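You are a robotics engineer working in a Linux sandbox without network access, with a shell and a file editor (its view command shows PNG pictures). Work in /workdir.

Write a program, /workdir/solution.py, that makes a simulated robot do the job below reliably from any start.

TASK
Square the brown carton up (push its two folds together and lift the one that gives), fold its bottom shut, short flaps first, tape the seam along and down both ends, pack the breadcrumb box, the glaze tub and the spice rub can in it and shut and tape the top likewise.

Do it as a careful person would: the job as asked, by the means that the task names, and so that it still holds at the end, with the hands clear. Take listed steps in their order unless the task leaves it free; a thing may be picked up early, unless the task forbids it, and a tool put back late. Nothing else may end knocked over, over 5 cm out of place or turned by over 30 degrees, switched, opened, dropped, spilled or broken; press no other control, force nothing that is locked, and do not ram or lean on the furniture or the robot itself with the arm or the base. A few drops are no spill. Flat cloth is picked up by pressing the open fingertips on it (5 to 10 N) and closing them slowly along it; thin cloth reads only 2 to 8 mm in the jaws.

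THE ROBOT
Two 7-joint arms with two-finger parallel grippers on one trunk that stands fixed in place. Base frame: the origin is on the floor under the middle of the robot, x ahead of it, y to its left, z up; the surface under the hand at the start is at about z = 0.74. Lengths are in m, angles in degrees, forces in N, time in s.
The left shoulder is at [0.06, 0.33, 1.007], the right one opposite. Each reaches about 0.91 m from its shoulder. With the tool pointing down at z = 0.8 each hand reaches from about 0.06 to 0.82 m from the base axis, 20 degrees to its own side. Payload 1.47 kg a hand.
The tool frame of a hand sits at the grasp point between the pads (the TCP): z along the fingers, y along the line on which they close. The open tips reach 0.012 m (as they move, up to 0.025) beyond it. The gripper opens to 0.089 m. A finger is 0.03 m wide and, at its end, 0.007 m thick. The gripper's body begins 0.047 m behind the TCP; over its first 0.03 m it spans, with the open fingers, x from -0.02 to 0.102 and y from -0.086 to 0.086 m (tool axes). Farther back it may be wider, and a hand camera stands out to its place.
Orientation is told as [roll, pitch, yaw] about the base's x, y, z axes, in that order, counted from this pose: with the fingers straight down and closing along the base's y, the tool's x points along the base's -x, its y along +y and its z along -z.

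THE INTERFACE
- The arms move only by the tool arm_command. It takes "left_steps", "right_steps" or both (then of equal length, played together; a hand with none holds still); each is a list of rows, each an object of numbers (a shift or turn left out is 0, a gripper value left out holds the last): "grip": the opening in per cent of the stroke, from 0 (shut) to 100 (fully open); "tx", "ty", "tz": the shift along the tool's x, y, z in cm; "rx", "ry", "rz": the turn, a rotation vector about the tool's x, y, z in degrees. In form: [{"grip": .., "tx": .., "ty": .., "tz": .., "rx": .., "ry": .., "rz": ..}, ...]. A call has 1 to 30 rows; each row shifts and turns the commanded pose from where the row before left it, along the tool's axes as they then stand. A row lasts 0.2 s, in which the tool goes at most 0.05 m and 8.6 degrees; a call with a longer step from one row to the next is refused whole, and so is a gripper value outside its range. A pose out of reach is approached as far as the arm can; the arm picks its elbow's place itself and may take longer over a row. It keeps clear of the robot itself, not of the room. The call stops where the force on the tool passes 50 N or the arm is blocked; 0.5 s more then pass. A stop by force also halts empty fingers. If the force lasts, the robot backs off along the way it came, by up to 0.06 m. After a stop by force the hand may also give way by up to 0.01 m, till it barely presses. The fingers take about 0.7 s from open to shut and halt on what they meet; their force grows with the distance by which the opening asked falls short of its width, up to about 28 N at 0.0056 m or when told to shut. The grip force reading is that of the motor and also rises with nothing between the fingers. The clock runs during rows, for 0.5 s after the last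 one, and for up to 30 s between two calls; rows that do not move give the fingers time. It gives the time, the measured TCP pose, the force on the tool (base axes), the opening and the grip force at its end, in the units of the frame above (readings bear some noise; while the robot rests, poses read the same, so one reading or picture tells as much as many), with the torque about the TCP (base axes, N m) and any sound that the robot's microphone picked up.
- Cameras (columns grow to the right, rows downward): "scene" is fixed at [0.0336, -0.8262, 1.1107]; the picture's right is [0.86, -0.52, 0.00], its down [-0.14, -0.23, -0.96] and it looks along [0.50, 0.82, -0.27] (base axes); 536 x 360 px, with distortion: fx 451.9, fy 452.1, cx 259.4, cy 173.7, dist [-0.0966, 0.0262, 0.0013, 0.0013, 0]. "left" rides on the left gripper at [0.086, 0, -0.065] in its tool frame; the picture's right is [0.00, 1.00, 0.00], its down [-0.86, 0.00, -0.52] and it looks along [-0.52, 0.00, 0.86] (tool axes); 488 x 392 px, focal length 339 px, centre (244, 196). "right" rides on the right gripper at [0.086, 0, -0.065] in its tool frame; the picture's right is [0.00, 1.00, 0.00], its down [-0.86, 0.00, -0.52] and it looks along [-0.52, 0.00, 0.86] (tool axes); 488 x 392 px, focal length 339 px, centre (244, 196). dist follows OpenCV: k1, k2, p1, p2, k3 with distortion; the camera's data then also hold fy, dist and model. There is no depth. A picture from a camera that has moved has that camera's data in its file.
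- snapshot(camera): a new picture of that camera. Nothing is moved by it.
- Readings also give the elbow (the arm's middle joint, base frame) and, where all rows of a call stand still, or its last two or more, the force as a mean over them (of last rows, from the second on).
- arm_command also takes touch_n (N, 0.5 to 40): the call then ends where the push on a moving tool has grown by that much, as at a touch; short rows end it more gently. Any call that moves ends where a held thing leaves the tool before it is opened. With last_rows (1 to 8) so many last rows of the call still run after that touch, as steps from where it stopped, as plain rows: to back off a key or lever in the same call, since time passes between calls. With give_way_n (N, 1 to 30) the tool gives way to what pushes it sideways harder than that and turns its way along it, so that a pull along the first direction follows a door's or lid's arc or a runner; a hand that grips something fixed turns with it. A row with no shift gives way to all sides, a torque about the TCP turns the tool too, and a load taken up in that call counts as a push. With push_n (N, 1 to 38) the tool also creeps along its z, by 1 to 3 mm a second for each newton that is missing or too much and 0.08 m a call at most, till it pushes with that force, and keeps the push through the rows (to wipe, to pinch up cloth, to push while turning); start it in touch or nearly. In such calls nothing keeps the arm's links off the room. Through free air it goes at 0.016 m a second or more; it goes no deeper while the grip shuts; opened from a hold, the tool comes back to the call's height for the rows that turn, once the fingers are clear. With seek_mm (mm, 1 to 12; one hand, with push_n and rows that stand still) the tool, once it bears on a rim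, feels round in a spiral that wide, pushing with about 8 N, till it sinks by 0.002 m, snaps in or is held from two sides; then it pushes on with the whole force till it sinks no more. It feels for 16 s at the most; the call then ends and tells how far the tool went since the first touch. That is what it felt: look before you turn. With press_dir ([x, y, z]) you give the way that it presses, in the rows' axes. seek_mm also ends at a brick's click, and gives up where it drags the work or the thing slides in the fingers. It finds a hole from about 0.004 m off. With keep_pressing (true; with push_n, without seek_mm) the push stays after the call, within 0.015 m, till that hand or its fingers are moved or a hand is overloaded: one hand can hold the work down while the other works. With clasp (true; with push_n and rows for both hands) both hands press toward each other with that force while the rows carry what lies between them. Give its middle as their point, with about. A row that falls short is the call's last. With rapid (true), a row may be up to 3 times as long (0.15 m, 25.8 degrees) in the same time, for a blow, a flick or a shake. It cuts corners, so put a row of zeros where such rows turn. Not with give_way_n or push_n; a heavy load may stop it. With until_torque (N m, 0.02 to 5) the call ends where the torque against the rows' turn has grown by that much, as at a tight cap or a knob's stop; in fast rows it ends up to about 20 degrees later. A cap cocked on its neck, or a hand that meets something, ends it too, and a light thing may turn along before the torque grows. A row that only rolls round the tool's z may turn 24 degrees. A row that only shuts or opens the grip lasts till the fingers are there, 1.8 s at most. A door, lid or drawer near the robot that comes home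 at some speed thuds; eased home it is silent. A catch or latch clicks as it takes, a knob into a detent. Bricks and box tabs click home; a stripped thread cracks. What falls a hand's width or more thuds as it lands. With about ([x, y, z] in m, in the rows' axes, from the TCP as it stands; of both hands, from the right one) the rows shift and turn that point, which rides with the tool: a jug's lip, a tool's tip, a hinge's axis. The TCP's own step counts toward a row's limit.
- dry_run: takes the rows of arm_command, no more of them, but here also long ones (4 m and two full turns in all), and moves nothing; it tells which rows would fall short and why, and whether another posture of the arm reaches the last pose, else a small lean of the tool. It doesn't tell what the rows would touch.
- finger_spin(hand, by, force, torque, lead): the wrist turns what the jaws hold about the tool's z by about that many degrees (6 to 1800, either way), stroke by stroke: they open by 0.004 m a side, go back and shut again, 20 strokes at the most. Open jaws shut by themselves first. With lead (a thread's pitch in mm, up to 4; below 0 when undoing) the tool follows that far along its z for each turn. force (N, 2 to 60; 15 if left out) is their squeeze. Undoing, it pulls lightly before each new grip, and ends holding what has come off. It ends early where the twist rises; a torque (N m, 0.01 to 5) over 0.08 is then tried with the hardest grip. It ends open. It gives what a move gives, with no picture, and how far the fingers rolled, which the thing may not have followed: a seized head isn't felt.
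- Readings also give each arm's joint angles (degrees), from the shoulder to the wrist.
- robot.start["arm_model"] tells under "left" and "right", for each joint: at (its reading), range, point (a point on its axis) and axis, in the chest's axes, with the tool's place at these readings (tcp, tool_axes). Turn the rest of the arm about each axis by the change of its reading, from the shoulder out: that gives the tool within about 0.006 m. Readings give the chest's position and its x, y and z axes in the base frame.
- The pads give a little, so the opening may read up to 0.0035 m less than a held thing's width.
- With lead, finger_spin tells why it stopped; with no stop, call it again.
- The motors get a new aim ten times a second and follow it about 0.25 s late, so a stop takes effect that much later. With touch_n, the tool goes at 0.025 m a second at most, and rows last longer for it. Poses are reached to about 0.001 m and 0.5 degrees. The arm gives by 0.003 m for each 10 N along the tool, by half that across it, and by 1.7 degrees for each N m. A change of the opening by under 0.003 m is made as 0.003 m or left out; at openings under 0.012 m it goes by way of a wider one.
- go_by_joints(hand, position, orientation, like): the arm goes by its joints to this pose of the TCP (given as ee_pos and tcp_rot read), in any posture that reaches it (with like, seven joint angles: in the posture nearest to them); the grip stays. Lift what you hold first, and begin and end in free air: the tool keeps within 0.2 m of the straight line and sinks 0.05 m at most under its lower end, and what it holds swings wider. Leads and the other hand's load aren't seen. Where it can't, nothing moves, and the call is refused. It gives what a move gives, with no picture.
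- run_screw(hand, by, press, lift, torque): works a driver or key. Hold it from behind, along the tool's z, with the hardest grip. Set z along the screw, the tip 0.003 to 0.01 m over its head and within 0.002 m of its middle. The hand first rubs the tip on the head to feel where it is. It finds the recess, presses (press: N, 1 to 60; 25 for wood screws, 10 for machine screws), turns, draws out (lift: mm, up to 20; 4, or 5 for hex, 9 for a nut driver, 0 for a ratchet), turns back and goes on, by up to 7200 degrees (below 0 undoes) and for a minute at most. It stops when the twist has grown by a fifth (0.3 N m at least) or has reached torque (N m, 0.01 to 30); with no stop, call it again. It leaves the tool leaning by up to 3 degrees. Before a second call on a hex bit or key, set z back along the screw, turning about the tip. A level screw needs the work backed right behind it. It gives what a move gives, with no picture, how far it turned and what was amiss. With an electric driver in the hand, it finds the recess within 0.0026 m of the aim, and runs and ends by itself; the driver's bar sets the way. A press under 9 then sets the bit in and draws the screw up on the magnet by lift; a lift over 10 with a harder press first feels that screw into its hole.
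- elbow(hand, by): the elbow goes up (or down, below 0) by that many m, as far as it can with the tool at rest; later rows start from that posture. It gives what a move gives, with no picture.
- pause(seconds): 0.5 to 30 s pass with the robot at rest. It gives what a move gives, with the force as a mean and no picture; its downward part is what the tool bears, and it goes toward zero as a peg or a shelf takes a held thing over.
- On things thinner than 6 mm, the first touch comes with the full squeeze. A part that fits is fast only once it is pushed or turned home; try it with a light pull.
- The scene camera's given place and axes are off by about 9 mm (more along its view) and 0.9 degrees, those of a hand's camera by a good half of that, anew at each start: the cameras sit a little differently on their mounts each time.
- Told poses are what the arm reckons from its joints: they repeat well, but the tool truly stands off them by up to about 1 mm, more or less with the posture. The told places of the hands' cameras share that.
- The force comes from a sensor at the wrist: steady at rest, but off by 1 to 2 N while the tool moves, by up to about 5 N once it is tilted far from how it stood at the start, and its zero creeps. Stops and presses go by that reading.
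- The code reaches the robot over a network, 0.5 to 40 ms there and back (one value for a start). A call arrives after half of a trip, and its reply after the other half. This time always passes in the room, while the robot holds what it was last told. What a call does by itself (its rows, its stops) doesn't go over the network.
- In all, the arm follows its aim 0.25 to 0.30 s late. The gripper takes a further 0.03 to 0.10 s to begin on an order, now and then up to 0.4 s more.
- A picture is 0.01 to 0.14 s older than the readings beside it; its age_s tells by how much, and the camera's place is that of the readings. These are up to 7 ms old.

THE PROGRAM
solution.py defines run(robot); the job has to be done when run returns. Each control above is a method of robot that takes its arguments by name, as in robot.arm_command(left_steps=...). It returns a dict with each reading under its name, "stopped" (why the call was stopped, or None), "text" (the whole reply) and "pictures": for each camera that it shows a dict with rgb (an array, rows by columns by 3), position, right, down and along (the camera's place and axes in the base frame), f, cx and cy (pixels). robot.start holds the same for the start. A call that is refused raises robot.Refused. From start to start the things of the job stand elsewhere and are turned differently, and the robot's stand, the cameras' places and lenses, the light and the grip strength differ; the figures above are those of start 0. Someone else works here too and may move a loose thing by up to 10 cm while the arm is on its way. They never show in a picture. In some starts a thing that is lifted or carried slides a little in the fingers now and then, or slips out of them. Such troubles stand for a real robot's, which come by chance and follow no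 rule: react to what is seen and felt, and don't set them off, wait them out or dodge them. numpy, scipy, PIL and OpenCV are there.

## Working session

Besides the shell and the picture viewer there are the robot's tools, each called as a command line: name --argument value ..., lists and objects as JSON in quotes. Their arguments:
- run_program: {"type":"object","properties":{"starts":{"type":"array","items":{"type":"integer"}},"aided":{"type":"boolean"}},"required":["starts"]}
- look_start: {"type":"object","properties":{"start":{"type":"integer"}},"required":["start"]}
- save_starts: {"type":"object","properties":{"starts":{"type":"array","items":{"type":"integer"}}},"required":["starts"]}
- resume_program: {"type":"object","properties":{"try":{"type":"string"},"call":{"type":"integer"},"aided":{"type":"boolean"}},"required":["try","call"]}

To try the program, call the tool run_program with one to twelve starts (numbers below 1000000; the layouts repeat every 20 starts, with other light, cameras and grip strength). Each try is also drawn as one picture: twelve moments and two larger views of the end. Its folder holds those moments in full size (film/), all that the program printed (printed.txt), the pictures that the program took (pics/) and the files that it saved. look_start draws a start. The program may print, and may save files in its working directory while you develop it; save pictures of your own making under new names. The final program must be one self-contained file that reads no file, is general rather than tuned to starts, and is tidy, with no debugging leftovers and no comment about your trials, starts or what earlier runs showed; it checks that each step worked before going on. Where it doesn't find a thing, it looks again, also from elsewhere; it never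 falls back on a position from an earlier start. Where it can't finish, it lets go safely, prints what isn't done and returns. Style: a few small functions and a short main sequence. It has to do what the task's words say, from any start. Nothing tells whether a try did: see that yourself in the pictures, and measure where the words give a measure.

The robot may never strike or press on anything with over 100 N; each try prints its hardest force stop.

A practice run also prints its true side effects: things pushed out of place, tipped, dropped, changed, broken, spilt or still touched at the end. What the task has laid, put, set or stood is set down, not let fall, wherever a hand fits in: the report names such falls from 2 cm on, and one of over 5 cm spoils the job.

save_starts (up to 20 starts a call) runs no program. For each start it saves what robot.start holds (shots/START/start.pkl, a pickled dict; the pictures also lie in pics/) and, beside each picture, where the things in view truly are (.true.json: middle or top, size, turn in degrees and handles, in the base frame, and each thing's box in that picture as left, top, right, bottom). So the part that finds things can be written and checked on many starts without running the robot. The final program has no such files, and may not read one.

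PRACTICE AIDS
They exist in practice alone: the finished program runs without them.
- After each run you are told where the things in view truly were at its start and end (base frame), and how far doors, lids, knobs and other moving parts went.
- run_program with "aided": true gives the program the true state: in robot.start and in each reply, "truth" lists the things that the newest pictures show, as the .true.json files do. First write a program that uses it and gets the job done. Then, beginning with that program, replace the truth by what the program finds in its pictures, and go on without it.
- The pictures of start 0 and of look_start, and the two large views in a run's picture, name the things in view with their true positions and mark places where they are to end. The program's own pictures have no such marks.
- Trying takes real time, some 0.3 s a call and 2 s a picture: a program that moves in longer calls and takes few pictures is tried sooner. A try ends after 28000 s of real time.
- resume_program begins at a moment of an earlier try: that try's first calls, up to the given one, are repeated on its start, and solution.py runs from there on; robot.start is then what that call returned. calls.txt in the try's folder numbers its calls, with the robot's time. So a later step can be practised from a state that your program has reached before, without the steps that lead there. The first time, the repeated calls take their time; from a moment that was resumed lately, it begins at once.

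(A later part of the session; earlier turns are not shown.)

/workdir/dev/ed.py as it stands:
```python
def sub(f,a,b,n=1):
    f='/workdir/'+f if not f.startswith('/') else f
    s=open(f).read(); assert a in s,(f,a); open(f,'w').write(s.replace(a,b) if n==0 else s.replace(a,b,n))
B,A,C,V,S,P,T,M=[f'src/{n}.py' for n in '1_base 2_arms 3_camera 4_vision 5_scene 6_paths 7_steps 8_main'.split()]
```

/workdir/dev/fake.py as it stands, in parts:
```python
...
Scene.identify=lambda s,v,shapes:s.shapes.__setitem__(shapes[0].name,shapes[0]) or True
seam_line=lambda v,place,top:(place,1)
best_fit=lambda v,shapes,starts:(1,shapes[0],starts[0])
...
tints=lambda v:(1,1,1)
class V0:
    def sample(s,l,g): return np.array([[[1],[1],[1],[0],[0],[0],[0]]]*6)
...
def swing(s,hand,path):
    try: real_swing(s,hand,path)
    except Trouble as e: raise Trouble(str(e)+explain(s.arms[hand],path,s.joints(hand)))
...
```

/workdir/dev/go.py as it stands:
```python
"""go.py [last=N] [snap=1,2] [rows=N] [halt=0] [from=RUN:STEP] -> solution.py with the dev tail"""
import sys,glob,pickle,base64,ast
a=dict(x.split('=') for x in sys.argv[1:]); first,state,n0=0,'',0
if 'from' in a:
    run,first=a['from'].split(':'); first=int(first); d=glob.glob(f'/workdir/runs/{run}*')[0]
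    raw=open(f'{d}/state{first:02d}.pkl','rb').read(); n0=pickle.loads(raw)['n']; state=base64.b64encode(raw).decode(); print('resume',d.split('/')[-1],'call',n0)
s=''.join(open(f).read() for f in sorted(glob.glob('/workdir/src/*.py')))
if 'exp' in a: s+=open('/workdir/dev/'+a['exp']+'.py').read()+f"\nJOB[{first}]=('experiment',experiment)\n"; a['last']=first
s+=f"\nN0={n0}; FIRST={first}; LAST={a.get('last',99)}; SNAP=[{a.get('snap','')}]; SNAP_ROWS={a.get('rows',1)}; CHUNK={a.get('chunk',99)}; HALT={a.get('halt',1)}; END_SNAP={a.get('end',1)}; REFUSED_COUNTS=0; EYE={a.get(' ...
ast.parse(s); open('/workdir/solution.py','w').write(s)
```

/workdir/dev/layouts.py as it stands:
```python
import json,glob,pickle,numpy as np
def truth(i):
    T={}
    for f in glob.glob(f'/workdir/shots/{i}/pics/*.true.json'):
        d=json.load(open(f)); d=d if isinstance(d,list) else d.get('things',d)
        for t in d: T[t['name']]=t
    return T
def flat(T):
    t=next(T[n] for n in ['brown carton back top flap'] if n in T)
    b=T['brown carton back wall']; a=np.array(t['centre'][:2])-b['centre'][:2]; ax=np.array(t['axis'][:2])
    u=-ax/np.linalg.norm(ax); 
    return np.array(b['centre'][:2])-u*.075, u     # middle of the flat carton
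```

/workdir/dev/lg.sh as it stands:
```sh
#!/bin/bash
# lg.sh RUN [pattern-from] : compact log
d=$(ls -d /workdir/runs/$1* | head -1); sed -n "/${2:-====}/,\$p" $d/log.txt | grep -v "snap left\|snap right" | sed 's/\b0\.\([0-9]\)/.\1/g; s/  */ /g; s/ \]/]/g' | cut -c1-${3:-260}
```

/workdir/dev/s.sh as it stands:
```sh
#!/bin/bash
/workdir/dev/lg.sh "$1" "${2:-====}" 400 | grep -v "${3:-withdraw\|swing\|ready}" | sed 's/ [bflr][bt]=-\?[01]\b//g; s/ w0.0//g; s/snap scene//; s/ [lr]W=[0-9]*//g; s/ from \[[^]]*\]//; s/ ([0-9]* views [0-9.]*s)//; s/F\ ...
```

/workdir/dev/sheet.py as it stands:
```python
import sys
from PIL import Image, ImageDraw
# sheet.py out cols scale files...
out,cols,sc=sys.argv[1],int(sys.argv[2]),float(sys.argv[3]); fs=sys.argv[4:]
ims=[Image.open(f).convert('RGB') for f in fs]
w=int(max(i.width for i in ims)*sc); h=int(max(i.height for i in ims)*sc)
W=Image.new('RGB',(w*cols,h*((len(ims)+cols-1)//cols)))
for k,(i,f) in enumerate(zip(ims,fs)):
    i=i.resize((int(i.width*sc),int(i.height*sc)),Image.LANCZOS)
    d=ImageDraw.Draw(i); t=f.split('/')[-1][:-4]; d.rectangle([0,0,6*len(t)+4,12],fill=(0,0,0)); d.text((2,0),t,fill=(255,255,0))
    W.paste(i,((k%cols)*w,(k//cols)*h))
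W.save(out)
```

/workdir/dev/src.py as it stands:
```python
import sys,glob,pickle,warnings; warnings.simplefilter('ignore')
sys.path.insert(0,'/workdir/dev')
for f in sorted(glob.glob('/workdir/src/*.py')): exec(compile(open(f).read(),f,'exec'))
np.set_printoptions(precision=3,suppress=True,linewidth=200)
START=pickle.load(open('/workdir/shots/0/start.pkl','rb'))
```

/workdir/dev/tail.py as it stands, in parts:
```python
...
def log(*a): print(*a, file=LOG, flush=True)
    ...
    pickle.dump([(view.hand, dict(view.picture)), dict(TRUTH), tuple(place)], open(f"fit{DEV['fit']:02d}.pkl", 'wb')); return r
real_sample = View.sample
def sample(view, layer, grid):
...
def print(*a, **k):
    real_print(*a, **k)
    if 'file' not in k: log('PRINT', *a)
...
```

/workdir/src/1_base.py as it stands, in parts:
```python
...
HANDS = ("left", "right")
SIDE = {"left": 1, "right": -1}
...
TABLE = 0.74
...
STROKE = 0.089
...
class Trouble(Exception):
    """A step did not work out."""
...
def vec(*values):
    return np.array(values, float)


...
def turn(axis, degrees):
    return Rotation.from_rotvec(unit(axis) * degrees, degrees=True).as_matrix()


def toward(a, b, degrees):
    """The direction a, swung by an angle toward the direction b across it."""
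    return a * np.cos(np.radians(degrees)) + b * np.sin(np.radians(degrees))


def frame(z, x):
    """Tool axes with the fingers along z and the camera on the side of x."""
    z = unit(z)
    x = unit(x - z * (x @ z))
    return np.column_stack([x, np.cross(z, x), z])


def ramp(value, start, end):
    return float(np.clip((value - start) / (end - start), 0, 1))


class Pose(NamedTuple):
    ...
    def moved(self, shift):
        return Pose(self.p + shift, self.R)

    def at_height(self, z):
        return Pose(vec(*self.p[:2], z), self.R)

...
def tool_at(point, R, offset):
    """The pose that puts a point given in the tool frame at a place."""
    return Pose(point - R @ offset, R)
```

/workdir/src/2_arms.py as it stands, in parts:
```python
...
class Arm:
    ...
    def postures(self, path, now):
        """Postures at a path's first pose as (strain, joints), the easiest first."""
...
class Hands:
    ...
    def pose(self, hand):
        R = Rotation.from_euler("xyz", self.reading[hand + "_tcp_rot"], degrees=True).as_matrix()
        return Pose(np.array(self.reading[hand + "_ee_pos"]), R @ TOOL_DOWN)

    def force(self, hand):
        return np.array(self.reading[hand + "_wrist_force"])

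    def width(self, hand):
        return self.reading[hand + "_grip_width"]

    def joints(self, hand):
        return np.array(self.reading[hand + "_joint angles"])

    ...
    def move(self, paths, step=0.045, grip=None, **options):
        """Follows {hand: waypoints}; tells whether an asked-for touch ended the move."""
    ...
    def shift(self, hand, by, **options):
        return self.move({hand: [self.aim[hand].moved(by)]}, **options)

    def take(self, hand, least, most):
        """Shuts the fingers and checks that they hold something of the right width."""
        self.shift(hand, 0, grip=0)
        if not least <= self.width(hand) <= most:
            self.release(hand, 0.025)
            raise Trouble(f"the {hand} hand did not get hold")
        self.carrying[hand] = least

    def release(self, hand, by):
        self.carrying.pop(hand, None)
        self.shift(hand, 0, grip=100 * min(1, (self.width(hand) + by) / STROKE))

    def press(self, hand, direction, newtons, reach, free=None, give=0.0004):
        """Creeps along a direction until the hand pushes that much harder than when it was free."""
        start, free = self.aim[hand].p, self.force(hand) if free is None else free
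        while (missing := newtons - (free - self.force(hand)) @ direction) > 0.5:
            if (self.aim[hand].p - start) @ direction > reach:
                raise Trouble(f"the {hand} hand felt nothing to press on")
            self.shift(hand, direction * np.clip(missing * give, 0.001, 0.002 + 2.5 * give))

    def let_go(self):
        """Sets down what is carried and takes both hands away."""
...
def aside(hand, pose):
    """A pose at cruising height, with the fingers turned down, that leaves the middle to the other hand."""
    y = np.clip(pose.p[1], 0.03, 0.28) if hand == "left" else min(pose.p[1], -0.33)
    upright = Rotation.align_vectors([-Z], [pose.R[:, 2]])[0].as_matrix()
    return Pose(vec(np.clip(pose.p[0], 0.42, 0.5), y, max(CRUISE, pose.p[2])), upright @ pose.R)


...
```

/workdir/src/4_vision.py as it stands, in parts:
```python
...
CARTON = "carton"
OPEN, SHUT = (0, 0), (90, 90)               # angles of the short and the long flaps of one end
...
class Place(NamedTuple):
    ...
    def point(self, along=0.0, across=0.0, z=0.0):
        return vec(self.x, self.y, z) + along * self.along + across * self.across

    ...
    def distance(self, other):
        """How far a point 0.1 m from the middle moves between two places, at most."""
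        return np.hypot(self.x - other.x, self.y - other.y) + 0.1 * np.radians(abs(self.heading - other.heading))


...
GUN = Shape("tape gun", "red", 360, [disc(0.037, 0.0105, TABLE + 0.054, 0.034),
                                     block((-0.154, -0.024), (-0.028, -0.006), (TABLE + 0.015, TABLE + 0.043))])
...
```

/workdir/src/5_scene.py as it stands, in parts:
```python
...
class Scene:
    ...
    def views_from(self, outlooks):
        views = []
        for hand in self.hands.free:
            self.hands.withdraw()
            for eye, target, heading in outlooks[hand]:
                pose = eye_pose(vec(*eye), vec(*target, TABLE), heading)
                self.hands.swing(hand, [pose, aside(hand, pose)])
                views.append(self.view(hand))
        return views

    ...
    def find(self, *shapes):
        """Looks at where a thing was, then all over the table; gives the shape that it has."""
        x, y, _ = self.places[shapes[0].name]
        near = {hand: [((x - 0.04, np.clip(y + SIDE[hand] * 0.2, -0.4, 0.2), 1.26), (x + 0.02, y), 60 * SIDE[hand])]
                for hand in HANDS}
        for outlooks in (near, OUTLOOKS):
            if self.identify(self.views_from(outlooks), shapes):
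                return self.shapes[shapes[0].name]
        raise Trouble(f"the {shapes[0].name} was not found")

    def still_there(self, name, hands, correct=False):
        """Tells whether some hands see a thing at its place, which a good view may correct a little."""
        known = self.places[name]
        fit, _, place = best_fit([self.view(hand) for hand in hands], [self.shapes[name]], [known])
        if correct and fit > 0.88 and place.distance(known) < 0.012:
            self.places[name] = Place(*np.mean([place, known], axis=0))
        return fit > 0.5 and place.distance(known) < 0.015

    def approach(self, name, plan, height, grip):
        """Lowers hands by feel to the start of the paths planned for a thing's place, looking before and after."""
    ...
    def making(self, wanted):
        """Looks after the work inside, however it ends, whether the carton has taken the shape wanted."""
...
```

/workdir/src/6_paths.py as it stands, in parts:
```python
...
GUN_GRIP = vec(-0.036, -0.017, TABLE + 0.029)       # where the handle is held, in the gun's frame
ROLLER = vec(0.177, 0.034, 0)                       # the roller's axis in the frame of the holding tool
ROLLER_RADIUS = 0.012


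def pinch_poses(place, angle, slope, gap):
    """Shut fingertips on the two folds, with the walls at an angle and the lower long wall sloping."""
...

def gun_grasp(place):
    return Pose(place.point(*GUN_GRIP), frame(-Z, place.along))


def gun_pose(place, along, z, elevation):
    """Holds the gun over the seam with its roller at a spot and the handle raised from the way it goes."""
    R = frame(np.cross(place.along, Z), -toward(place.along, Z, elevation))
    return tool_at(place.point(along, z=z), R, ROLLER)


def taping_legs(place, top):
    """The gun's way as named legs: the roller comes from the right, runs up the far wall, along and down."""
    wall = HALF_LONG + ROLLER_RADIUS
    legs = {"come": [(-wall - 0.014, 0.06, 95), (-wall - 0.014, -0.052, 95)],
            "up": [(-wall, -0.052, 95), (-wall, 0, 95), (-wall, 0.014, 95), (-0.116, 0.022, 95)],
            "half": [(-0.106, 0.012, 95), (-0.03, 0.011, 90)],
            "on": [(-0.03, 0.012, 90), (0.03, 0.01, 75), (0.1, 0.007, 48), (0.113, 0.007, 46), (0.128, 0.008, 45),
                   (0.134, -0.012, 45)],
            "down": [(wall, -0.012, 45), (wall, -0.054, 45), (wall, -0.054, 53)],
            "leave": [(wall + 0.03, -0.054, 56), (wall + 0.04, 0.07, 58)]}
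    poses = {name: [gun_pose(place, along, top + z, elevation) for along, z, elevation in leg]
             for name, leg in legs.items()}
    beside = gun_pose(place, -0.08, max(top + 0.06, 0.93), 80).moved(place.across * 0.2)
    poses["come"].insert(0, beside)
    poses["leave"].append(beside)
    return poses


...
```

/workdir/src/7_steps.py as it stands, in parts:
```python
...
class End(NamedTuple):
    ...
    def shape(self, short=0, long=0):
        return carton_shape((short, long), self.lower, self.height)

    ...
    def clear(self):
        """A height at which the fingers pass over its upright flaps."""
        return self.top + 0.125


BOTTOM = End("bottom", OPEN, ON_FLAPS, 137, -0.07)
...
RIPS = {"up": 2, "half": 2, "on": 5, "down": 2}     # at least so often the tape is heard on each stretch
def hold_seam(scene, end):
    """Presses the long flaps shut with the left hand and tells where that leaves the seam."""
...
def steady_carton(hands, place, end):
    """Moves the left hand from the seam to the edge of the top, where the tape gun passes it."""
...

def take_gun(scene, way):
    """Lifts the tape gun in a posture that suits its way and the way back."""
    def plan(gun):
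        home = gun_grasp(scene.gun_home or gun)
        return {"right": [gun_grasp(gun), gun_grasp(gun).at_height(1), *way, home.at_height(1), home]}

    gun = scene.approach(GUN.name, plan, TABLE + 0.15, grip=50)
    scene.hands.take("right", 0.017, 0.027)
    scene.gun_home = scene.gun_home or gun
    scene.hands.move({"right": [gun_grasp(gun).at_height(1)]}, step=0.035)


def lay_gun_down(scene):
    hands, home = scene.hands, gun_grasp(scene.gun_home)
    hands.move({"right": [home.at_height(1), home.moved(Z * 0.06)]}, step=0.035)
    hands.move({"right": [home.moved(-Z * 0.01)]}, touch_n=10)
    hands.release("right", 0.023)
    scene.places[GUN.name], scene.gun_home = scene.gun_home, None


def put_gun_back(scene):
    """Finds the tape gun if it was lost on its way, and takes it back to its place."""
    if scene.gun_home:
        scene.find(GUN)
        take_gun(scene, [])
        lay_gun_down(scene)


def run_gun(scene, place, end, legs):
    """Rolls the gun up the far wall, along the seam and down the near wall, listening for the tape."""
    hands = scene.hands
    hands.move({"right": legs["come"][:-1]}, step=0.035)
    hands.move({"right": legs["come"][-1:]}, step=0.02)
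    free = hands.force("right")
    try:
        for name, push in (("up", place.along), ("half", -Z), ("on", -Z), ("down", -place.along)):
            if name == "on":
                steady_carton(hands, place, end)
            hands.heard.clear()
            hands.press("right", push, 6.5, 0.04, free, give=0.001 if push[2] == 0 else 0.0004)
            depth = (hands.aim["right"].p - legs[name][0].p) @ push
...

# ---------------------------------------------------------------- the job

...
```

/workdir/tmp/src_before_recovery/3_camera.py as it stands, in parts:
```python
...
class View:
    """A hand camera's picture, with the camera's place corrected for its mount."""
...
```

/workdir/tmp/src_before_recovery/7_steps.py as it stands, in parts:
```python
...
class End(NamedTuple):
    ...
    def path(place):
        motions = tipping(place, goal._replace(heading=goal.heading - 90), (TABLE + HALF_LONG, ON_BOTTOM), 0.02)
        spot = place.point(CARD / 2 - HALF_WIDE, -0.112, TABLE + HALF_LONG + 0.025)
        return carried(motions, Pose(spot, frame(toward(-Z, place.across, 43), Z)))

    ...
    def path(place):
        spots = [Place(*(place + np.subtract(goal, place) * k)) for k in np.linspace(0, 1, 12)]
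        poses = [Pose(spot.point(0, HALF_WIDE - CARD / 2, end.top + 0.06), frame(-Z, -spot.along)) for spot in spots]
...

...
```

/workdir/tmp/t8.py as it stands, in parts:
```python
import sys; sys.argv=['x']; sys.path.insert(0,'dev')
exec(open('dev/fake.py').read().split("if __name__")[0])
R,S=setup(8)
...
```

```bash
cd /workdir; python3 - <<'E'
exec(open('dev/ed.py').read())
sub(A,'''        """Creeps along a direction until the hand pushes that much harder than when it was free."""
        start, free = self.aim[hand].p, self.force(hand) if free is None else free
        while (missing := newtons - (free - self.force(hand)) @ direction) > 0.5:
''','''        """Creeps along a direction until the hand pushes that much harder than when free, or its load pries it open."""
        start, free = self.aim[hand].p, self.force(hand) if free is None else free
        pried = self.width(hand) + (0.0006 if hand in self.carrying else STROKE)
        while (missing := newtons - (free - self.force(hand)) @ direction) > 0.5 and self.width(hand) < pried:
''')
sub(P,"ROLLER_RADIUS = 0.012\n","""ROLLER_RADIUS = 0.012
HUB = vec(0.073, -0.0275, -0.025)                   # the middle of the tape roll's face, in the same frame
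PADS = vec(0, 0, 0.025)                             # the gun sags about this point
""")
sub(P,'''def gun_pose(place, along, z, elevation):
    """Holds the gun over the seam with its roller at a spot and the handle raised from the way it goes."""
    R = frame(np.cross(place.along, Z), -toward(place.along, Z, elevation))
    return tool_at(place.point(along, z=z), R, ROLLER)


def taping_legs(place, top):
''','''def gun_pose(place, along, z, elevation, sag):
    """Holds the gun over the seam with its roller at a spot and the handle raised from the way it goes."""
    R = frame(np.cross(place.along, Z), -toward(place.along, Z, elevation))
    return tool_at(place.point(along, z=z) + R @ (PADS - ROLLER), R @ turn(Y, sag), PADS)


def gun_sag(before, after, tool):
    """How far the gun's nose has sunk in the fingers between two views of the red hub; tool is the first one's."""
    face = HUB - PADS + np.array([np.outer(np.arange(0.022, 0.047, 0.0005), toward(Y, -X, angle))
                                  for angle in range(-10, 125, 5)])

    def redness(view):
        a, b, _ = tints(view)
        return cv2.GaussianBlur(np.clip(a - b, -0.1, 0.3), (0, 0), 2)

    def look(layer, angle):
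        return before.sample(layer, tool.p + (face @ turn(Y, angle) + PADS) @ tool.R.T)

    wanted, layer = look(redness(before), 0), redness(after)
    return min(np.arange(-15, 30, 0.5), key=lambda angle: np.abs(look(layer, angle) - wanted).mean())


def taping_legs(place, top, sag=0):
''')
sub(P,"gun_pose(place, along, top + z, elevation) for","gun_pose(place, along, top + z, elevation, sag) for")
sub(P,"max(top + 0.06, 0.93), 80)","max(top + 0.06, 0.93), 80, sag)")
s=open(T).read(); a=s.index("def take_gun"); b=s.index("# ---------------------------------------------------------------- the job")
s=s[:a]+'''def take_gun(scene, way):
    """Takes hold of the tape gun in a posture that suits its way and the way back."""
    def plan(gun):
        home = gun_grasp(scene.gun_home or gun)
        return {"right": [gun_grasp(gun), gun_grasp(gun).at_height(1), *way, home.at_height(1), home]}

    gun = scene.approach(GUN.name, plan, TABLE + 0.15, grip=50)
    scene.hands.take("right", 0.017, 0.027)
    scene.gun_home = scene.gun_home or gun


def lay_gun_down(scene, way):
    hands, home = scene.hands, gun_grasp(scene.gun_home)
    hands.move({"right": [*way, home.at_height(1), home.moved(Z * 0.06)]}, step=0.035)
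    hands.move({"right": [home.moved(-Z * 0.01)]}, touch_n=10)
    hands.release("right", 0.023)
    scene.places[GUN.name], scene.gun_home = scene.gun_home, None


def put_gun_back(scene):
    """Finds the tape gun if it was lost on its way, and takes it back to its place."""
    if scene.gun_home:
        scene.find(GUN)
        take_gun(scene, [])
        lay_gun_down(scene, [scene.hands.aim["right"].at_height(1)])


def bring_gun(scene, place, end):
    """Brings the gun behind the carton; gives its way from there, corrected for how it sits in the fingers."""
    hands, legs = scene.hands, taping_legs(place, end.top)
    take_gun(scene, sum(legs.values(), []))
    view, tool = scene.view("right"), hands.pose("right")
    hands.move({"right": [tool.at_height(1), *legs["come"][:-1]]}, step=0.045)
    sag = gun_sag(view, scene.view("right"), tool)
    if abs(sag) > 10:
        lay_gun_down(scene, legs["come"][:1])
        raise Trouble("the tape gun slid in the fingers")
    return taping_legs(place, end.top, sag)


def run_gun(scene, place, end, legs):
    """Rolls the gun up the far wall, along the seam and down the near wall, listening for the tape."""
    hands = scene.hands
    hands.move({"right": legs["come"][1:]}, step=0.02)
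    free = hands.force("right")
    try:
        for name, push in (("up", place.along), ("half", -Z), ("on", -Z), ("down", -place.along)):
            if name == "on":
                steady_carton(hands, place, end)
            hands.heard.clear()
            hands.press("right", push, 6.5, 0.04, free, give=0.001 if push[2] == 0 else 0.0004)
            depth = (hands.aim["right"].p - legs[name][0].p) @ push
            hands.move({"right": [pose.moved(push * depth) for pose in legs[name][1:]]}, step=0.005)
            scene.tape_laid[end.name, name] += hands.heard["rip"]
            if scene.tape_laid[end.name, name] < RIPS[name]:
                raise Trouble("the tape did not come off the roll")
    finally:
        if "right" in hands.carrying:
            hands.shift("right", -push * 0.035, step=0.01)
            roller = hands.aim["right"].p + hands.aim["right"].R @ ROLLER
            lay_gun_down(scene, [hands.aim["right"].moved(Z * (end.top + 0.07 - roller[2])), legs["leave"][-1]])


def tape(scene, end):
    """Holds the long flaps shut with the left hand while the right one tapes them."""
    hands = scene.hands
    put_gun_back(scene)
    place = hold_seam(scene, end)
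    with scene.making(end.shape(*SHUT)):
        run_gun(scene, place, end, bring_gun(scene, place, end))
        hands.shift("left", Z * 0.05 - place.across * 0.03)
        hands.holding_down.clear()
    if any(scene.tape_laid[end.name, name] < least for name, least in RIPS.items()):
        raise Trouble(f"the tape on the {end.name} is not whole")


'''+s[b:]
open(T,'w').write(s)
sub(S,'''        near = {hand: [((x - 0.04, np.clip(y + SIDE[hand] * 0.2, -0.4, 0.2), 1.26), (x + 0.02, y), 60 * SIDE[hand])]
                for hand in HANDS}
''','''        eyes = {"left": np.clip(y + 0.2, 0, 0.2), "right": np.clip(y - 0.2, -0.4, -0.2)}
        near = {hand: [((max(x - 0.04, 0.3), eyes[hand], 1.26), (x + 0.02, y), 60 * SIDE[hand])] for hand in HANDS}
''')
sub(S,'''                self.hands.swing(hand, [pose, aside(hand, pose)])
                views.append(self.view(hand))
''','''                if self.hands.arms[hand].postures([pose, aside(hand, pose)], self.hands.joints(hand)):
                    self.hands.swing(hand, [pose, aside(hand, pose)])
                    views.append(self.view(hand))
''')
sub('dev/tail.py',"real_sample = View.sample","""real_sag = gun_sag
def gun_sag(before, after, tool):
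    r = real_sag(before, after, tool); g = TRUTH.get('red tape gun') or {}; log('   SAG', r, 'TRUE tilt', g.get('tilt')); return r
real_sample = View.sample""")
sub('dev/fake.py',"seam_line=lambda","gun_sag=lambda *a:4\nseam_line=lambda")
E
cat > dev/x1.py <<'E'
def experiment(scene):
    hands, end = scene.hands, BOTTOM
    place = hold_seam(scene, end)
    legs = bring_gun(scene, place, end)
    hands.move({"right": legs["come"][1:]}, step=0.02)
    free = hands.force("right")
    for newtons in (2, 3, 3.8, 4.6, 6.5):
        hands.heard.clear()
        start = hands.aim['right'].p
        while (free - hands.force('right')) @ place.along < newtons - .3 and hands.width('right') < .0228: hands.shift('right', place.along * (.001 if (hands.aim['right'].p - start) @ place.along > .008 else .004))
        f = (free - hands.force('right')) @ place.along
        hands.shift('right', Z * .04, step=.005)
        log('   TEST', newtons, '%.1f' % f, '%.1f' % ((free - hands.force('right')) @ place.along), hands.heard['rip'])
        if hands.heard['rip']: break
        hands.shift('right', -place.along * .012); hands.move({"right": legs["come"][-1:]}, step=0.02)
    depth = (hands.aim["right"].p - legs['up'][0].p) @ place.along
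    hands.move({"right": [pose.moved(place.along * depth) for pose in legs['up'][1:]]}, step=0.005)
    hands.press("right", -Z, 6.5, 0.04, free)
    hands.shift('right', place.along * .06, step=.005)
    hands.shift('right', Z * .06, step=.01)
    lay_gun_down(scene, [legs['leave'][-1]])
    hands.let_go()
    scene.find(end.shape(*SHUT), scene.shapes[CARTON])
    log('   TEST again')
    RIPS.update(dict.fromkeys(RIPS, 0))
    tape(scene, end)
    log('   TEST', scene.tape_laid)
E
python3 dev/go.py from=057_start30:6 exp=x1
```

```text
resume 057_start30 call 151
```

resume_program --try "057_start30" --call 151 --aided true

```text
start 30: the program ran to its end; ended at 312 s after 38 calls; force stops 0; side effects: kit carton back bottom is still touched; kit carton front bottom is still touched; picture: runs/059_start30/film.png
truly, at the start (base frame, m): brown carton middle [0.394, -0.011, 0.742], turned -94.0 degrees; breadcrumb box middle [0.265, 0.249, 0.76], turned -168.0 degrees; brown carton inside top [0.349, -0.008, 0.818], turned -94.0 degrees; glaze tub middle [0.411, 0.372, 0.761], turned 154.0 degrees; spice rub can middle [0.547, 0.333, 0.758], turned -40.0 degrees; carton leaflet middle [0.684, -0.048, 0.873], turned -90.0 degrees; brown carton front top flap middle [0.483, -0.016, 0.742], turned to 0.0 degrees (shut 90.0, open 0.0); brown carton left top flap middle [0.481, 0.014, 0.748], turned to 0.0 degrees (shut 90.0, open 0.0); brown carton back top flap middle [0.473, -0.166, 0.751], turned to 0.0 degrees (shut 90.0, open 0.0); brown carton left wall middle [0.396, 0.019, 0.748], turned to 2.0 degrees (shut 90.0, open 0.0); brown carton back wall middle [0.384, -0.16, 0.751], turned to 178.0 degrees (shut 90.0, open 0.0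); brown carton left bottom flap middle [0.311, 0.025, 0.748], turned to 0.0 degrees (shut 90.0, open 0.0); brown carton front bottom flap middle [0.305, -0.005, 0.742], turned to 0.0 degrees (shut 90.0, open 0.0); brown carton back bottom flap middle [0.295, -0.154, 0.751], turned to 0.0 degrees (shut 90.0, open 0.0); red tape gun middle [0.409, -0.384, 0.769], turned 10.0 degrees
truly, at the end (base frame, m): brown carton middle [0.348, -0.004, 0.866], turned -157.0 degrees; breadcrumb box middle [0.265, 0.249, 0.76], turned -168.0 degrees; brown carton inside top [0.378, -0.074, 0.911], turned -157.0 degrees; glaze tub middle [0.411, 0.372, 0.761], turned 154.0 degrees; spice rub can middle [0.547, 0.333, 0.758], turned -40.0 degrees; brown carton right bottom flap middle [0.312, -0.103, 0.913], turned to 89.6 degrees (shut 90.0, open 0.0); red tape gun middle [0.413, -0.385, 0.769], turned 9.0 degrees; brown carton right wall middle [0.277, -0.117, 0.866], turned to 87.6 degrees (shut 90.0, open 0.0); brown carton back bottom flap middle [0.387, -0.112, 0.919], turned to 86.9 degrees (shut 90.0, open 0.0); brown carton front bottom flap middle [0.363, -0.039, 0.919], turned to 87.7 degrees (shut 90.0, open 0.0); brown carton back wall middle [0.402, -0.148, 0.866], turned to 92.4 degrees (shut 90.0, open 0.0); brown carton left bottom flap middle [0.438, -0.048, 0.913], turned to 89.6 degrees (shut 90.0, open 0.0); brown carton right top flap middle [0.277, -0.117, 0.781], turned to -0.0 degrees (shut 90.0, open 0.0); brown carton front top flap middle [0.348, -0.003, 0.778], turned to -0.8 degrees (shut 90.0, open 0.0); brown carton left wall middle [0.474, -0.034, 0.866], turned to 87.6 degrees (shut 90.0, open 0.0); red napkin middle [0.607, -0.664, 0.761], its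 own corners [[0.565, -0.644, 0.741], [0.592, -0.765, 0.743], [0.582, -0.605, 0.77], [0.617, -0.577, 0.74]], 20% lying open
truly, parts that move: brown carton front top flap turns from 90 (shut) to 0 (open) degrees: 0 at the start, -1.3 to 1.2 on the way, -0.8 at the end; brown carton left top flap turns from 90 (shut) to 0 (open) degrees: 0 at the start, 0 to 0 on the way, 0 at the end; brown carton back top flap turns from 90 (shut) to 0 (open) degrees: 0 at the start, 0 to 3 on the way, 2.6 at the end; brown carton left wall turns from 90 (shut) to 0 (open) degrees: 2 at the start, 2 to 135.1 on the way, 87.6 at the end; brown carton back wall turns from 90 (shut) to 0 (open) degrees: 178 at the start, 45 to 178 on the way, 92.4 at the end; brown carton left bottom flap turns from 90 (shut) to 0 (open) degrees: 0 at the start, 0 to 135.6 on the way, 89.6 at the end; brown carton front bottom flap turns from 90 (shut) to 0 (open) degrees: 0 at the start, 0 to 90.3 on the way, 87.7 at the end; brown carton back bottom flap turns from 90 (shut) to 0 (open) degrees: 0 at the start, -2.1 to 90.3 on the way, 86.9 at the end
!! 6 Trouble('the tape gun slid in the fingers')
```

```bash
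cd /workdir; dev/s.sh 059_start30 "SEAM" | sed 's/|L [^|]*|/|/' | head -20; python3 dev/sheet.py tmp/a.png 3 0.6 $(ls runs/059_start30/pics/*right.png | tail -3)
```

```text
 SEAM#3 .217 [ .373 -.073 -157.798] TRUE mid=[ .375 -.074 .867] yaw=-157.0 tilt=90 bb=90 bt=2 bW=92 fb=90 lb=90 rb=90
167 270.4 experiment>bring_gun>take_gun>approach hand=right |R [.42 -.406 1.08] q[-37 -23 20 119 8 82 -29]
168 271.9 experiment>bring_gun>take_gun>approach r5 |R [.378 -.406 .891] w44.5
 FIT#4 experiment>bring_gun>take_gun>approach tape gun[0/1] .88 [ .406 -.386 9.369] TRUE [.409, -.384, .769] yaw=10.0 tilt=0
170 277.4 experiment>bring_gun>take_gun>approach r7 touch_n=5 |R [.376 -.407 .769] w44.5
 FIT#5 experiment>bring_gun>take_gun>approach tape gun[0/1] .95 [ .406 -.374 -12.455] TRUE [.409, -.384, .769] yaw=10.0 tilt=0
172 279.6 experiment>bring_gun>take_gun>approach r8 |R [.42 -.407 1.08] w44.5
173 282.4 experiment>bring_gun>take_gun>approach hand=right |R [.359 -.362 1.16] w44.5 q[-9 -51 14 134 -16 75 65]
 FIT#6 experiment>bring_gun>take_gun>approach tape gun[0/1] .95 [ .411 -.385 9.997] TRUE [.409, -.384, .769] yaw=10.0 tilt=0
175 284.3 experiment>bring_gun>take_gun>approach r6 |R [.421 -.362 1.161] w44.5
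176 287.7 experiment>bring_gun>take_gun>approach hand=right |R [.419 -.408 1.08] w44.5 q[-42 -24 23 119 9 83 -31]
177 289.3 experiment>bring_gun>take_gun>approach r5 |R [.378 -.408 .89] w44.5
 FIT#7 experiment>bring_gun>take_gun>approach tape gun[0/1] .89 [ .406 -.387 9.163] TRUE [.409, -.384, .769] yaw=10.0 tilt=0
179 294.7 experiment>bring_gun>take_gun>approach r7 touch_n=5 |R [.376 -.409 .769] w44.5
 FIT#8 experiment>bring_gun>take_gun>approach tape gun[0/1] .92 [ .409 -.385 5.683] TRUE [.409, -.384, .769] yaw=10.0 tilt=0
181 296.0 experiment>bring_gun>take_gun>take r1 |R [.376 -.409 .77] F[-1.9 .1 4.9] w22.1
183 301.7 experiment>bring_gun r25 |R [.543 -.003 1.15] F[.1 .2 -4.3] w22.1
 SAG 21.0 TRUE tilt 115
185 307.6 experiment>bring_gun>lay_gun_down r26 |R [.376 -.409 .83] F[-.8 .1 -1.6] w22.1
186 310.8 experiment>bring_gun>lay_gun_down r2 touch_n=10 |R [.376 -.409 .774] F[0. -.3 -1.7] w22.1 STOP stopped in row 2 (right hand): the force on the tool 
```

View /workdir/tmp/a.png

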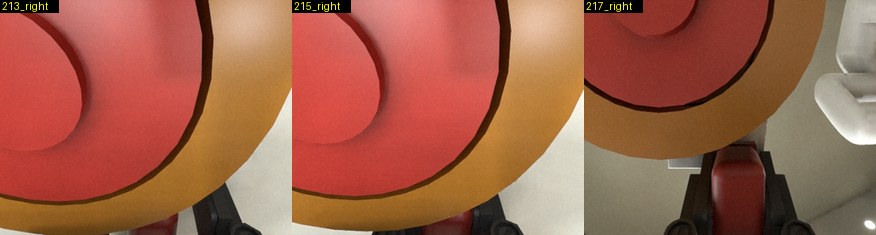

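```bash
cd /workdir
cat dev/crop.py | head -4; python3 dev/sheet.py tmp/a.png 2 1.0 runs/059_start30/fit06.jpg runs/059_start30/fit04.jpg
```

```text
import sys
from PIL import Image, ImageDraw
# crop.py dir cols scale x0,y0,x1,y1 names...
d,cols,sc,box=sys.argv[1],int(sys.argv[2]),float(sys.argv[3]),tuple(map(int,sys.argv[4].split(','))); fs=sys.argv[5:]
```

View /workdir/tmp/a.png

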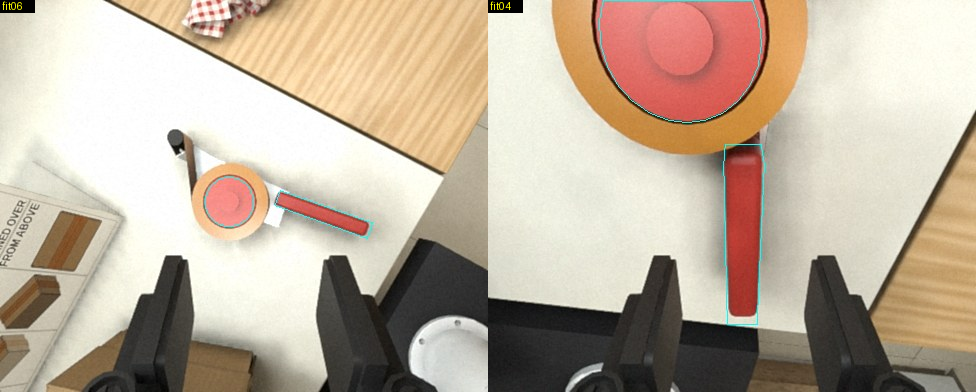

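```bash
cd /workdir; python3 - <<'E'
exec(open('dev/ed.py').read())
sub(P,'''def gun_grasp(place):
    return Pose(place.point(*GUN_GRIP), frame(-Z, place.along))
''','''def gun_lift(place):
    """From the grasp, tips the gun up over the foot of its roller: held level it would sag in the fingers."""
    poses, foot = [], ROLLER + vec(0.007, 0.01, GUN_GRIP[2] - TABLE)
    for angle in range(0, 51, 10):
        R = turn(toward(place.along, place.across, 35), angle) @ frame(-Z, place.along)
        poses.append(Pose(place.point(*GUN_GRIP[:2], TABLE - (R @ foot)[2]), R))
    return poses + [poses[-1].at_height(1)]
''')
sub(T,'''        home = gun_grasp(scene.gun_home or gun)
        return {"right": [gun_grasp(gun), gun_grasp(gun).at_height(1), *way, home.at_height(1), home]}
''','''        return {"right": gun_lift(gun) + way + gun_lift(scene.gun_home or gun)[::-1]}
''')
sub(T,'''    hands, home = scene.hands, gun_grasp(scene.gun_home)
    hands.move({"right": [*way, home.at_height(1), home.moved(Z * 0.06)]}, step=0.035)
    hands.move({"right": [home.moved(-Z * 0.01)]}, touch_n=10)
''','''    hands, home = scene.hands, gun_lift(scene.gun_home)[::-1]
    hands.move({"right": [*way, home[0], home[1].moved(Z * 0.03)]}, step=0.035)
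    hands.move({"right": [*home[1:], home[-1].moved(-Z * 0.01)]}, touch_n=12)
''')
sub(T,"lay_gun_down(scene, [scene.hands.aim[\"right\"].at_height(1)])","lay_gun_down(scene, gun_lift(scene.places[GUN.name]))")
sub(T,'''    hands.move({"right": [tool.at_height(1), *legs["come"][:-1]]}, step=0.045)
''','''    hands.move({"right": gun_lift(scene.places[GUN.name]) + legs["come"][:-1]}, step=0.035)
''')
E
STEPS='range(7)' python3 dev/fake.py | sed 's/ S=.* W=//; s/ [1-5][LR]:[0-9]*//g' | cut -c1-200
```

```text
 00.40 -0.05 -157 6R:5 6gun0.144 t=258
 10.44 -0.11 -167 6R:4 t=278
 20.39 -0.06 -157 6R:5 6gun0.141 t=262
 30.49 -0.11 -172 t=251
 40.49 -0.11 -172 t=254
 50.43 -0.10 -164 6R:4 t=256
 60.45 -0.11 -168 t=257
 70.38 -0.03 -153 6R:5 6gun0.135 t=263
 80.41 -0.07 -160 6R:5 6gun0.157 t=260
 90.47 -0.11 -170 t=257
100.38 -0.03 -153 6R:5 6gun0.136 t=262
110.43 -0.10 -165 6R:5 6gun0.145 t=261
120.49 -0.11 -172
     [tape the bottom: the tape on the bottom is not whole]
130.47 -0.12 -171 t=256
140.43 -0.10 -165 6R:4 t=260
150.49 -0.11 -172 t=269
160.42 -0.07 -161 6R:4 t=256
170.49 -0.11 -172 t=249
180.42 -0.09 -163 6R:4 t=259
Broke off: the right arm has no posture for its next path none.
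190.49 -0.11 -172 t=254
```

```bash
cd /workdir; python3 - <<'E'
exec(open('dev/ed.py').read())
sub(P,"        poses.append(Pose(place.point(*GUN_GRIP[:2], TABLE - (R @ foot)[2]), R))\n","        tcp = place.point(*GUN_GRIP[:2], TABLE - (R @ foot)[2])\n        poses.append(Pose(tcp - X * ramp(tcp[0], 0.42, 0.62) * angle / 250, R))\n")
E
python3 -c "
import sys; sys.path.insert(0,'dev')
from layouts import truth
print([(i,truth(i)['red tape gun']['centre'][:2],truth(i)['red tape gun']['yaw']) for i in range(20) if 'red tape gun' in truth(i)])"; STEPS='range(7)' python3 dev/fake.py 12 17 19 15 6 4 3 13| sed 's/ S=.* W=/ /; s/ [1-5][LR]:[0-9]*//g' | cut -c1-200
```

```text
[(1, [0.506, -0.402], 22.0), (3, [0.51, -0.461], -8.0), (5, [0.459, -0.484], 10.0), (7, [0.409, -0.434], 10.0), (9, [0.524, -0.465], 10.0), (12, [0.559, -0.484], 10.0), (13, [0.579, -0.453], -1.0), (14, [0.403, -0.411], 27.0), (15, [0.449, -0.361], 8.0)]
12 0.49 -0.11 -172 t=253
17 0.49 -0.11 -172 t=249
19 0.49 -0.11 -172 t=254
15 0.49 -0.11 -172 t=269
 6 0.45 -0.11 -168 t=257
 4 0.49 -0.11 -172 t=254
 3 0.49 -0.11 -172 t=251
13 0.47 -0.12 -171 t=256
```

```bash
cd /workdir; python3 - <<'E'
exec(open('dev/ed.py').read())
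sub(P,"        tcp = place.point(*GUN_GRIP[:2], TABLE - (R @ foot)[2])\n        poses.append(Pose(tcp - X * ramp(tcp[0], 0.42, 0.62) * angle / 250, R))\n",
"        drawn_in = X * max(0, place.x - 0.455) * angle / 50\n        poses.append(Pose(place.point(*GUN_GRIP[:2], TABLE - (R @ foot)[2]) - drawn_in, R))\n")
sub(S,"        return fit > 0.5 and place.distance(known) < 0.015\n","        mark = self.shapes[name].solids[0].mean(axis=0)\n        return fit > 0.5 and np.linalg.norm(place.point(*mark) - known.point(*mark)) < 0.012\n")
E
python3 dev/go.py from=057_start30:6 exp=x1
```

```text
resume 057_start30 call 151
```

resume_program --try "057_start30" --call 151 --aided true

```text
start 30: the program ran to its end; ended at 520 s after 176 calls; force stops 0; side effects: none; picture: runs/060_start30/film.png
truly, at the start (base frame, m): brown carton middle [0.394, -0.011, 0.742], turned -94.0 degrees; breadcrumb box middle [0.265, 0.249, 0.76], turned -168.0 degrees; brown carton inside top [0.349, -0.008, 0.818], turned -94.0 degrees; glaze tub middle [0.411, 0.372, 0.761], turned 154.0 degrees; spice rub can middle [0.547, 0.333, 0.758], turned -40.0 degrees; carton leaflet middle [0.684, -0.048, 0.873], turned -90.0 degrees; brown carton front top flap middle [0.483, -0.016, 0.742], turned to 0.0 degrees (shut 90.0, open 0.0); brown carton left top flap middle [0.481, 0.014, 0.748], turned to 0.0 degrees (shut 90.0, open 0.0); brown carton back top flap middle [0.473, -0.166, 0.751], turned to 0.0 degrees (shut 90.0, open 0.0); brown carton left wall middle [0.396, 0.019, 0.748], turned to 2.0 degrees (shut 90.0, open 0.0); brown carton back wall middle [0.384, -0.16, 0.751], turned to 178.0 degrees (shut 90.0, open 0.0); brown carton left bottom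 flap middle [0.311, 0.025, 0.748], turned to 0.0 degrees (shut 90.0, open 0.0); brown carton front bottom flap middle [0.305, -0.005, 0.742], turned to 0.0 degrees (shut 90.0, open 0.0); brown carton back bottom flap middle [0.295, -0.154, 0.751], turned to 0.0 degrees (shut 90.0, open 0.0); red tape gun middle [0.409, -0.384, 0.769], turned 10.0 degrees
truly, at the end (base frame, m): brown carton middle [0.35, -0.004, 0.866], turned -156.0 degrees; breadcrumb box middle [0.265, 0.249, 0.76], turned -168.0 degrees; brown carton inside top [0.381, -0.074, 0.911], turned -156.0 degrees; glaze tub middle [0.411, 0.372, 0.761], turned 154.0 degrees; spice rub can middle [0.547, 0.333, 0.758], turned -40.0 degrees; brown carton left bottom flap middle [0.44, -0.047, 0.913], turned to 90.0 degrees (shut 90.0, open 0.0); brown carton left wall middle [0.476, -0.033, 0.866], turned to 87.6 degrees (shut 90.0, open 0.0); brown carton front bottom flap middle [0.365, -0.039, 0.917], turned to 90.3 degrees (shut 90.0, open 0.0); brown carton back bottom flap middle [0.39, -0.112, 0.917], turned to 90.0 degrees (shut 90.0, open 0.0); brown carton back wall middle [0.406, -0.147, 0.866], turned to 92.4 degrees (shut 90.0, open 0.0); brown carton right bottom flap middle [0.315, -0.104, 0.913], turned to 90.0 degrees (shut 90.0, open 0.0); brown carton left top flap middle [0.476, -0.033, 0.782], turned to 0.0 degrees (shut 90.0, open 0.0); carton leaflet middle [0.684, -0.048, 0.873], turned -90.0 degrees; brown carton right wall middle [0.28, -0.118, 0.866], turned to 87.6 degrees (shut 90.0, open 0.0); brown carton front top flap middle [0.35, -0.003, 0.778], turned to -0.7 degrees (shut 90.0, open 0.0); brown carton back top flap middle [0.405, -0.146, 0.778], turned to 1.2 degrees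 (shut 90.0, open 0.0)
truly, parts that move: brown carton front top flap turns from 90 (shut) to 0 (open) degrees: 0 at the start, -2.2 to 0.8 on the way, -0.7 at the end; brown carton left top flap turns from 90 (shut) to 0 (open) degrees: 0 at the start, 0 to 0 on the way, 0 at the end; brown carton back top flap turns from 90 (shut) to 0 (open) degrees: 0 at the start, 0 to 3.5 on the way, 1.2 at the end; brown carton left wall turns from 90 (shut) to 0 (open) degrees: 2 at the start, 2 to 87.7 on the way, 87.6 at the end; brown carton back wall turns from 90 (shut) to 0 (open) degrees: 178 at the start, 92.3 to 178 on the way, 92.4 at the end; brown carton left bottom flap turns from 90 (shut) to 0 (open) degrees: 0 at the start, 0 to 90 on the way, 90 at the end; brown carton front bottom flap turns from 90 (shut) to 0 (open) degrees: 0 at the start, 0 to 90.3 on the way, 90.3 at the end; brown carton back bottom flap turns from 90 (shut) to 0 (open) degrees: 0 at the start, 0 to 90.3 on the way, 90 at the end
```

```bash
cd /workdir; grep -h "TEST\|SAG\|TAPE#\|heard\|SEAM\|STOP\|leant\|lay_gun\|bring_gun " runs/060_start30/log.txt | sed 's/ |L.*|R / /; s/[a-z_]*>//g; s/  */ /g; s/STOP.*/STOP/; s/from \[[^]]*\]//; s/tilt=90.*//' | cut -c1-170
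```

```text
 SEAM#3 0.208 [ 0.373 -0.073 -157.798]  TRUE mid=[ 0.375 -0.074 0.866] yaw=-157.0 
174 286.7 bring_gun right=30 [0.54 -0.035 1.153] F[0. -0.2 -4.6] w22.1
175 287.7 bring_gun right=1 [0.542 -0.003 1.152] F[0.3 0.5 -4.3] w22.1
 SAG 1.5 TRUE tilt 92
 TEST 2 2.3 1.9 0
 TEST 3 3.1 2.6 0
 TEST 3.8 3.9 3.1 0
235 341.9 shift right=9 [0.523 -0.011 1.079] F[3.8 1.3 -5. ] w22.4 heard: rip
 TEST 4.6 4.5 3.6 1
236 344.0 experiment right=8 [0.518 -0.013 1.113] F[0.3 -0.1 -4.6] w22.1 heard: rip
240 349.5 shift right=13 [0.463 -0.036 1.108] F[0.9 0.3 2.4] w22.1 heard: rip, rip
242 355.7 lay_gun_down right=18 [0.376 -0.408 0.895] F[-0.1 0.1 -4.5] w22.1 heard: snap
243 361.8 lay_gun_down right=12 touch_n=12 [0.376 -0.407 0.77 ] F[-1. -0.1 -1.9] w22.1 STOP
244 362.7 shift right=1 [0.376 -0.408 0.77 ] F[-0.2 0. -0.4] w44.7
 TEST again
 SEAM#9 0.172 [ 0.374 -0.074 -157.095]  TRUE mid=[ 0.374 -0.076 0.867] yaw=-157.0 
266 399.4 bring_gun hand=right [0.42 -0.407 1.08 ] F[-0.2 -0.1 -0.1] w44.7 q[-46 -24 27 119 11 83 -32]
267 400.9 bring_gun right=5 [0.374 -0.408 0.89 ] F[-0.2 -0.1 -0.3] w44.7
 FIT#10 bring_gun tape gun[0/1] 0.90 [ 0.407 -0.387 9.099]  (1 views 0.0s) TRUE [0.411, -0.384, 0.769] yaw=10.0 tilt=0
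269 406.4 bring_gun right=7 touch_n=5 [0.374 -0.409 0.769] F[-0.1 0. -0.3] w44.7
 FIT#11 bring_gun tape gun[0/1] 0.92 [ 0.41 -0.386 6.891]  (1 views 0.1s) TRUE [0.411, -0.384, 0.769] yaw=10.0 tilt=0
271 407.7 bring_gun right=1 [0.374 -0.409 0.77 ] F[-1.3 0.3 2.3] w22.1
273 414.3 bring_gun right=30 [0.541 -0.035 1.152] F[0.6 -0.6 -4.5] w22.1
274 415.1 bring_gun right=1 [0.542 -0.003 1.151] F[0.9 -0.2 -4.8] w22.1
 SAG 5.0 TRUE tilt 96
285 427.1 run_gun right=16 [0.513 -0.015 1.115] F[0.2 0. -4.4] w22.1 ROLLER -101 24 e95 heard: rip, rip
288 433.0 run_gun right=18 [0.432 -0.05 1.116] F[0.1 0.5 4.7] w22.1 ROLLER -28 21 e90 heard: rip, rip
289 434.6 run_gun left=9 [0.432 -0.05 1.116] F[0.3 0. -3. ] w22.1 ROLLER -27 21 e91 STOP
299 455.6 run_gun right=30 [0.3 -0.106 1.112] F[1.5 1. 8.2] w22.4 ROLLER 39 18 e66 heard: rip, rip, rip
300 462.1 run_gun right=30 [0.166 -0.163 1.08 ] F[0.5 -0.1 -4.6] w22.1 ROLLER 126 12 e45 heard: rip, rip, rip, rip
304 466.7 run_gun right=1 [0.168 -0.161 1.06 ] F[-3.4 -1.9 -3.6] w22.4 ROLLER 124 -8 e46 heard: rip
306 471.3 run_gun right=16 [0.189 -0.152 1.028] F[-6. -2.5 -1.8] w22.9 ROLLER 122 -53 e53 heard: rip, rip, snap
309 484.9 run_gun right=12 touch_n=12 [0.376 -0.407 0.77 ] F[-0.8 0. -3. ] w22.1 ROLLER -37 -146 e-1 STOP
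 TAPE#15 [0.16 0.16 0.14 0.12 0.07 0.03]
 TAPE#16 [0.6 0.64 0.62 0.62 0.42 0.41]
 TEST Counter({('bottom', 'on'): 7, ('bottom', 'down'): 3, ('bottom', 'up'): 2, ('bottom', 'half'): 2})
```

```bash
cd /workdir
for r in 054_start3 054_start2 054_start1; do dev/s.sh $r "==== 9 spread" | grep -v FIT | sed -n '2,4p' | cut -c1-170; done;  dev/s.sh 057_start26 "==== 10" | grep -v "FIT\|find" | sed -n '2,12p' | cut -c1-170; cat dev/t_seam.py | head -8
```

```text
274 432.8 spread_long_flaps>bend l3 r3 |L [.4 -.135 .912] |R [.511 -.133 .872] F[.2 -.7 9.3]
275 435.9 spread_long_flaps>bend l13 r13 |L [.344 -.133 .914] F[6.3 .2 2.1] |R [.517 -.133 .872] F[-5.5 -.9 10.5]
276 438.4 spread_long_flaps>bend>wait seconds=2 |L [.343 -.133 .914] F[4.9 .8 2.7] |R [.517 -.133 .872] F[-5.3 -1.4 9.8]
272 452.9 spread_long_flaps>bend l3 r3 |L [.303 -.111 .911] |R [.414 -.11 .872] F[-.5 -.7 9.9]
273 456.1 spread_long_flaps>bend l13 r13 |L [.246 -.111 .913] F[6. .1 2.1] |R [.421 -.11 .871] F[-5.9 -1.5 11.6]
274 458.6 spread_long_flaps>bend>wait seconds=2 |L [.246 -.111 .913] F[5.4 .2 2.] |R [.421 -.11 .871] F[-6.1 -1.3 11.6]
310 483.7 spread_long_flaps>bend l3 r3 |L [.35 -.133 .911] |R [.461 -.132 .872] F[.2 -1.3 11.]
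311 486.9 spread_long_flaps>bend l13 r13 |L [.294 -.132 .913] F[5.3 .4 2.5] |R [.468 -.131 .871] F[-6. -.7 12.9]
312 489.4 spread_long_flaps>bend>wait seconds=2 |L [.293 -.132 .913] F[4.3 .7 2.6] |R [.468 -.131 .871] F[-5.4 -1.4 12.6]
293 471.6 spread_long_flaps>approach l6 r6 touch_n=5 |L [.357 -.126 .915] |R [.465 -.127 .873] F[.9 1. .3] STOP stopped in row 6 (right hand): the force on the tool chang
306 501.8 spread_long_flaps>approach l6 r6 touch_n=5 |L [.355 -.126 .913] |R [.462 -.127 .872] F[1. 1.1 .3] STOP stopped in row 6 (right hand): the force on the tool chan
319 531.9 spread_long_flaps>approach l6 r6 touch_n=5 |L [.354 -.126 .912] F[1. -.7 1.1] |R [.461 -.126 .864] F[.6 1. -.1]
322 532.9 spread_long_flaps>bend l1 r1 |L [.354 -.126 .912] F[1. -.5 1.] |R [.461 -.126 .864] 
323 536.1 spread_long_flaps>bend l13 r13 |L [.299 -.125 .914] F[6.5 -.1 1.8] |R [.469 -.125 .863] 
324 538.6 spread_long_flaps>bend>wait seconds=2 |L [.298 -.125 .914] F[5.8 .2 1.8] |R [.469 -.125 .863] 
325 541.0 spread_long_flaps>bend l9 r9 |L [.338 -.126 .919] |R [.461 -.125 .864] 
326 543.2 spread_long_flaps>bend l4 r4 |L [.361 -.126 .866] |R [.468 -.126 .909] 
327 546.3 spread_long_flaps>bend l13 r13 |L [.355 -.126 .869] F[5.4 -.6 2.1] |R [.525 -.124 .911] F[-5.8 1. 1.8]
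328 548.9 spread_long_flaps>bend>wait seconds=2 |L [.355 -.126 .868] F[5.4 -.9 1.5] |R [.526 -.124 .911] F[-5.1 1.3 1.7]
329 551.3 spread_long_flaps>bend l9 r9 |L [.361 -.127 .867] |R [.485 -.125 .917] 
import sys,pickle,glob; exec(open('/workdir/dev/src.py').read())
def load(run,n,step):
    d=glob.glob(f'/workdir/runs/{run}*')[0]; D=pickle.load(open(f'{d}/fit{n:02d}.pkl','rb')); st=pickle.load(open(f'{d}/state{step:02d}.pkl','rb'))
    return [View(h,p,st['scene']['mounts'][h]) for h,p in D[:-2]],D[-2],Place(*D[-1])
def tru(T):
    a,b=(np.array(T[n]['centre']) for n in ('brown carton','brown carton back wall')); return np.r_[(a+b)[:2]/2,T['brown carton']['yaw']]
if __name__=='__main__':
  for run,n in (('053',2),('052',2)):
```

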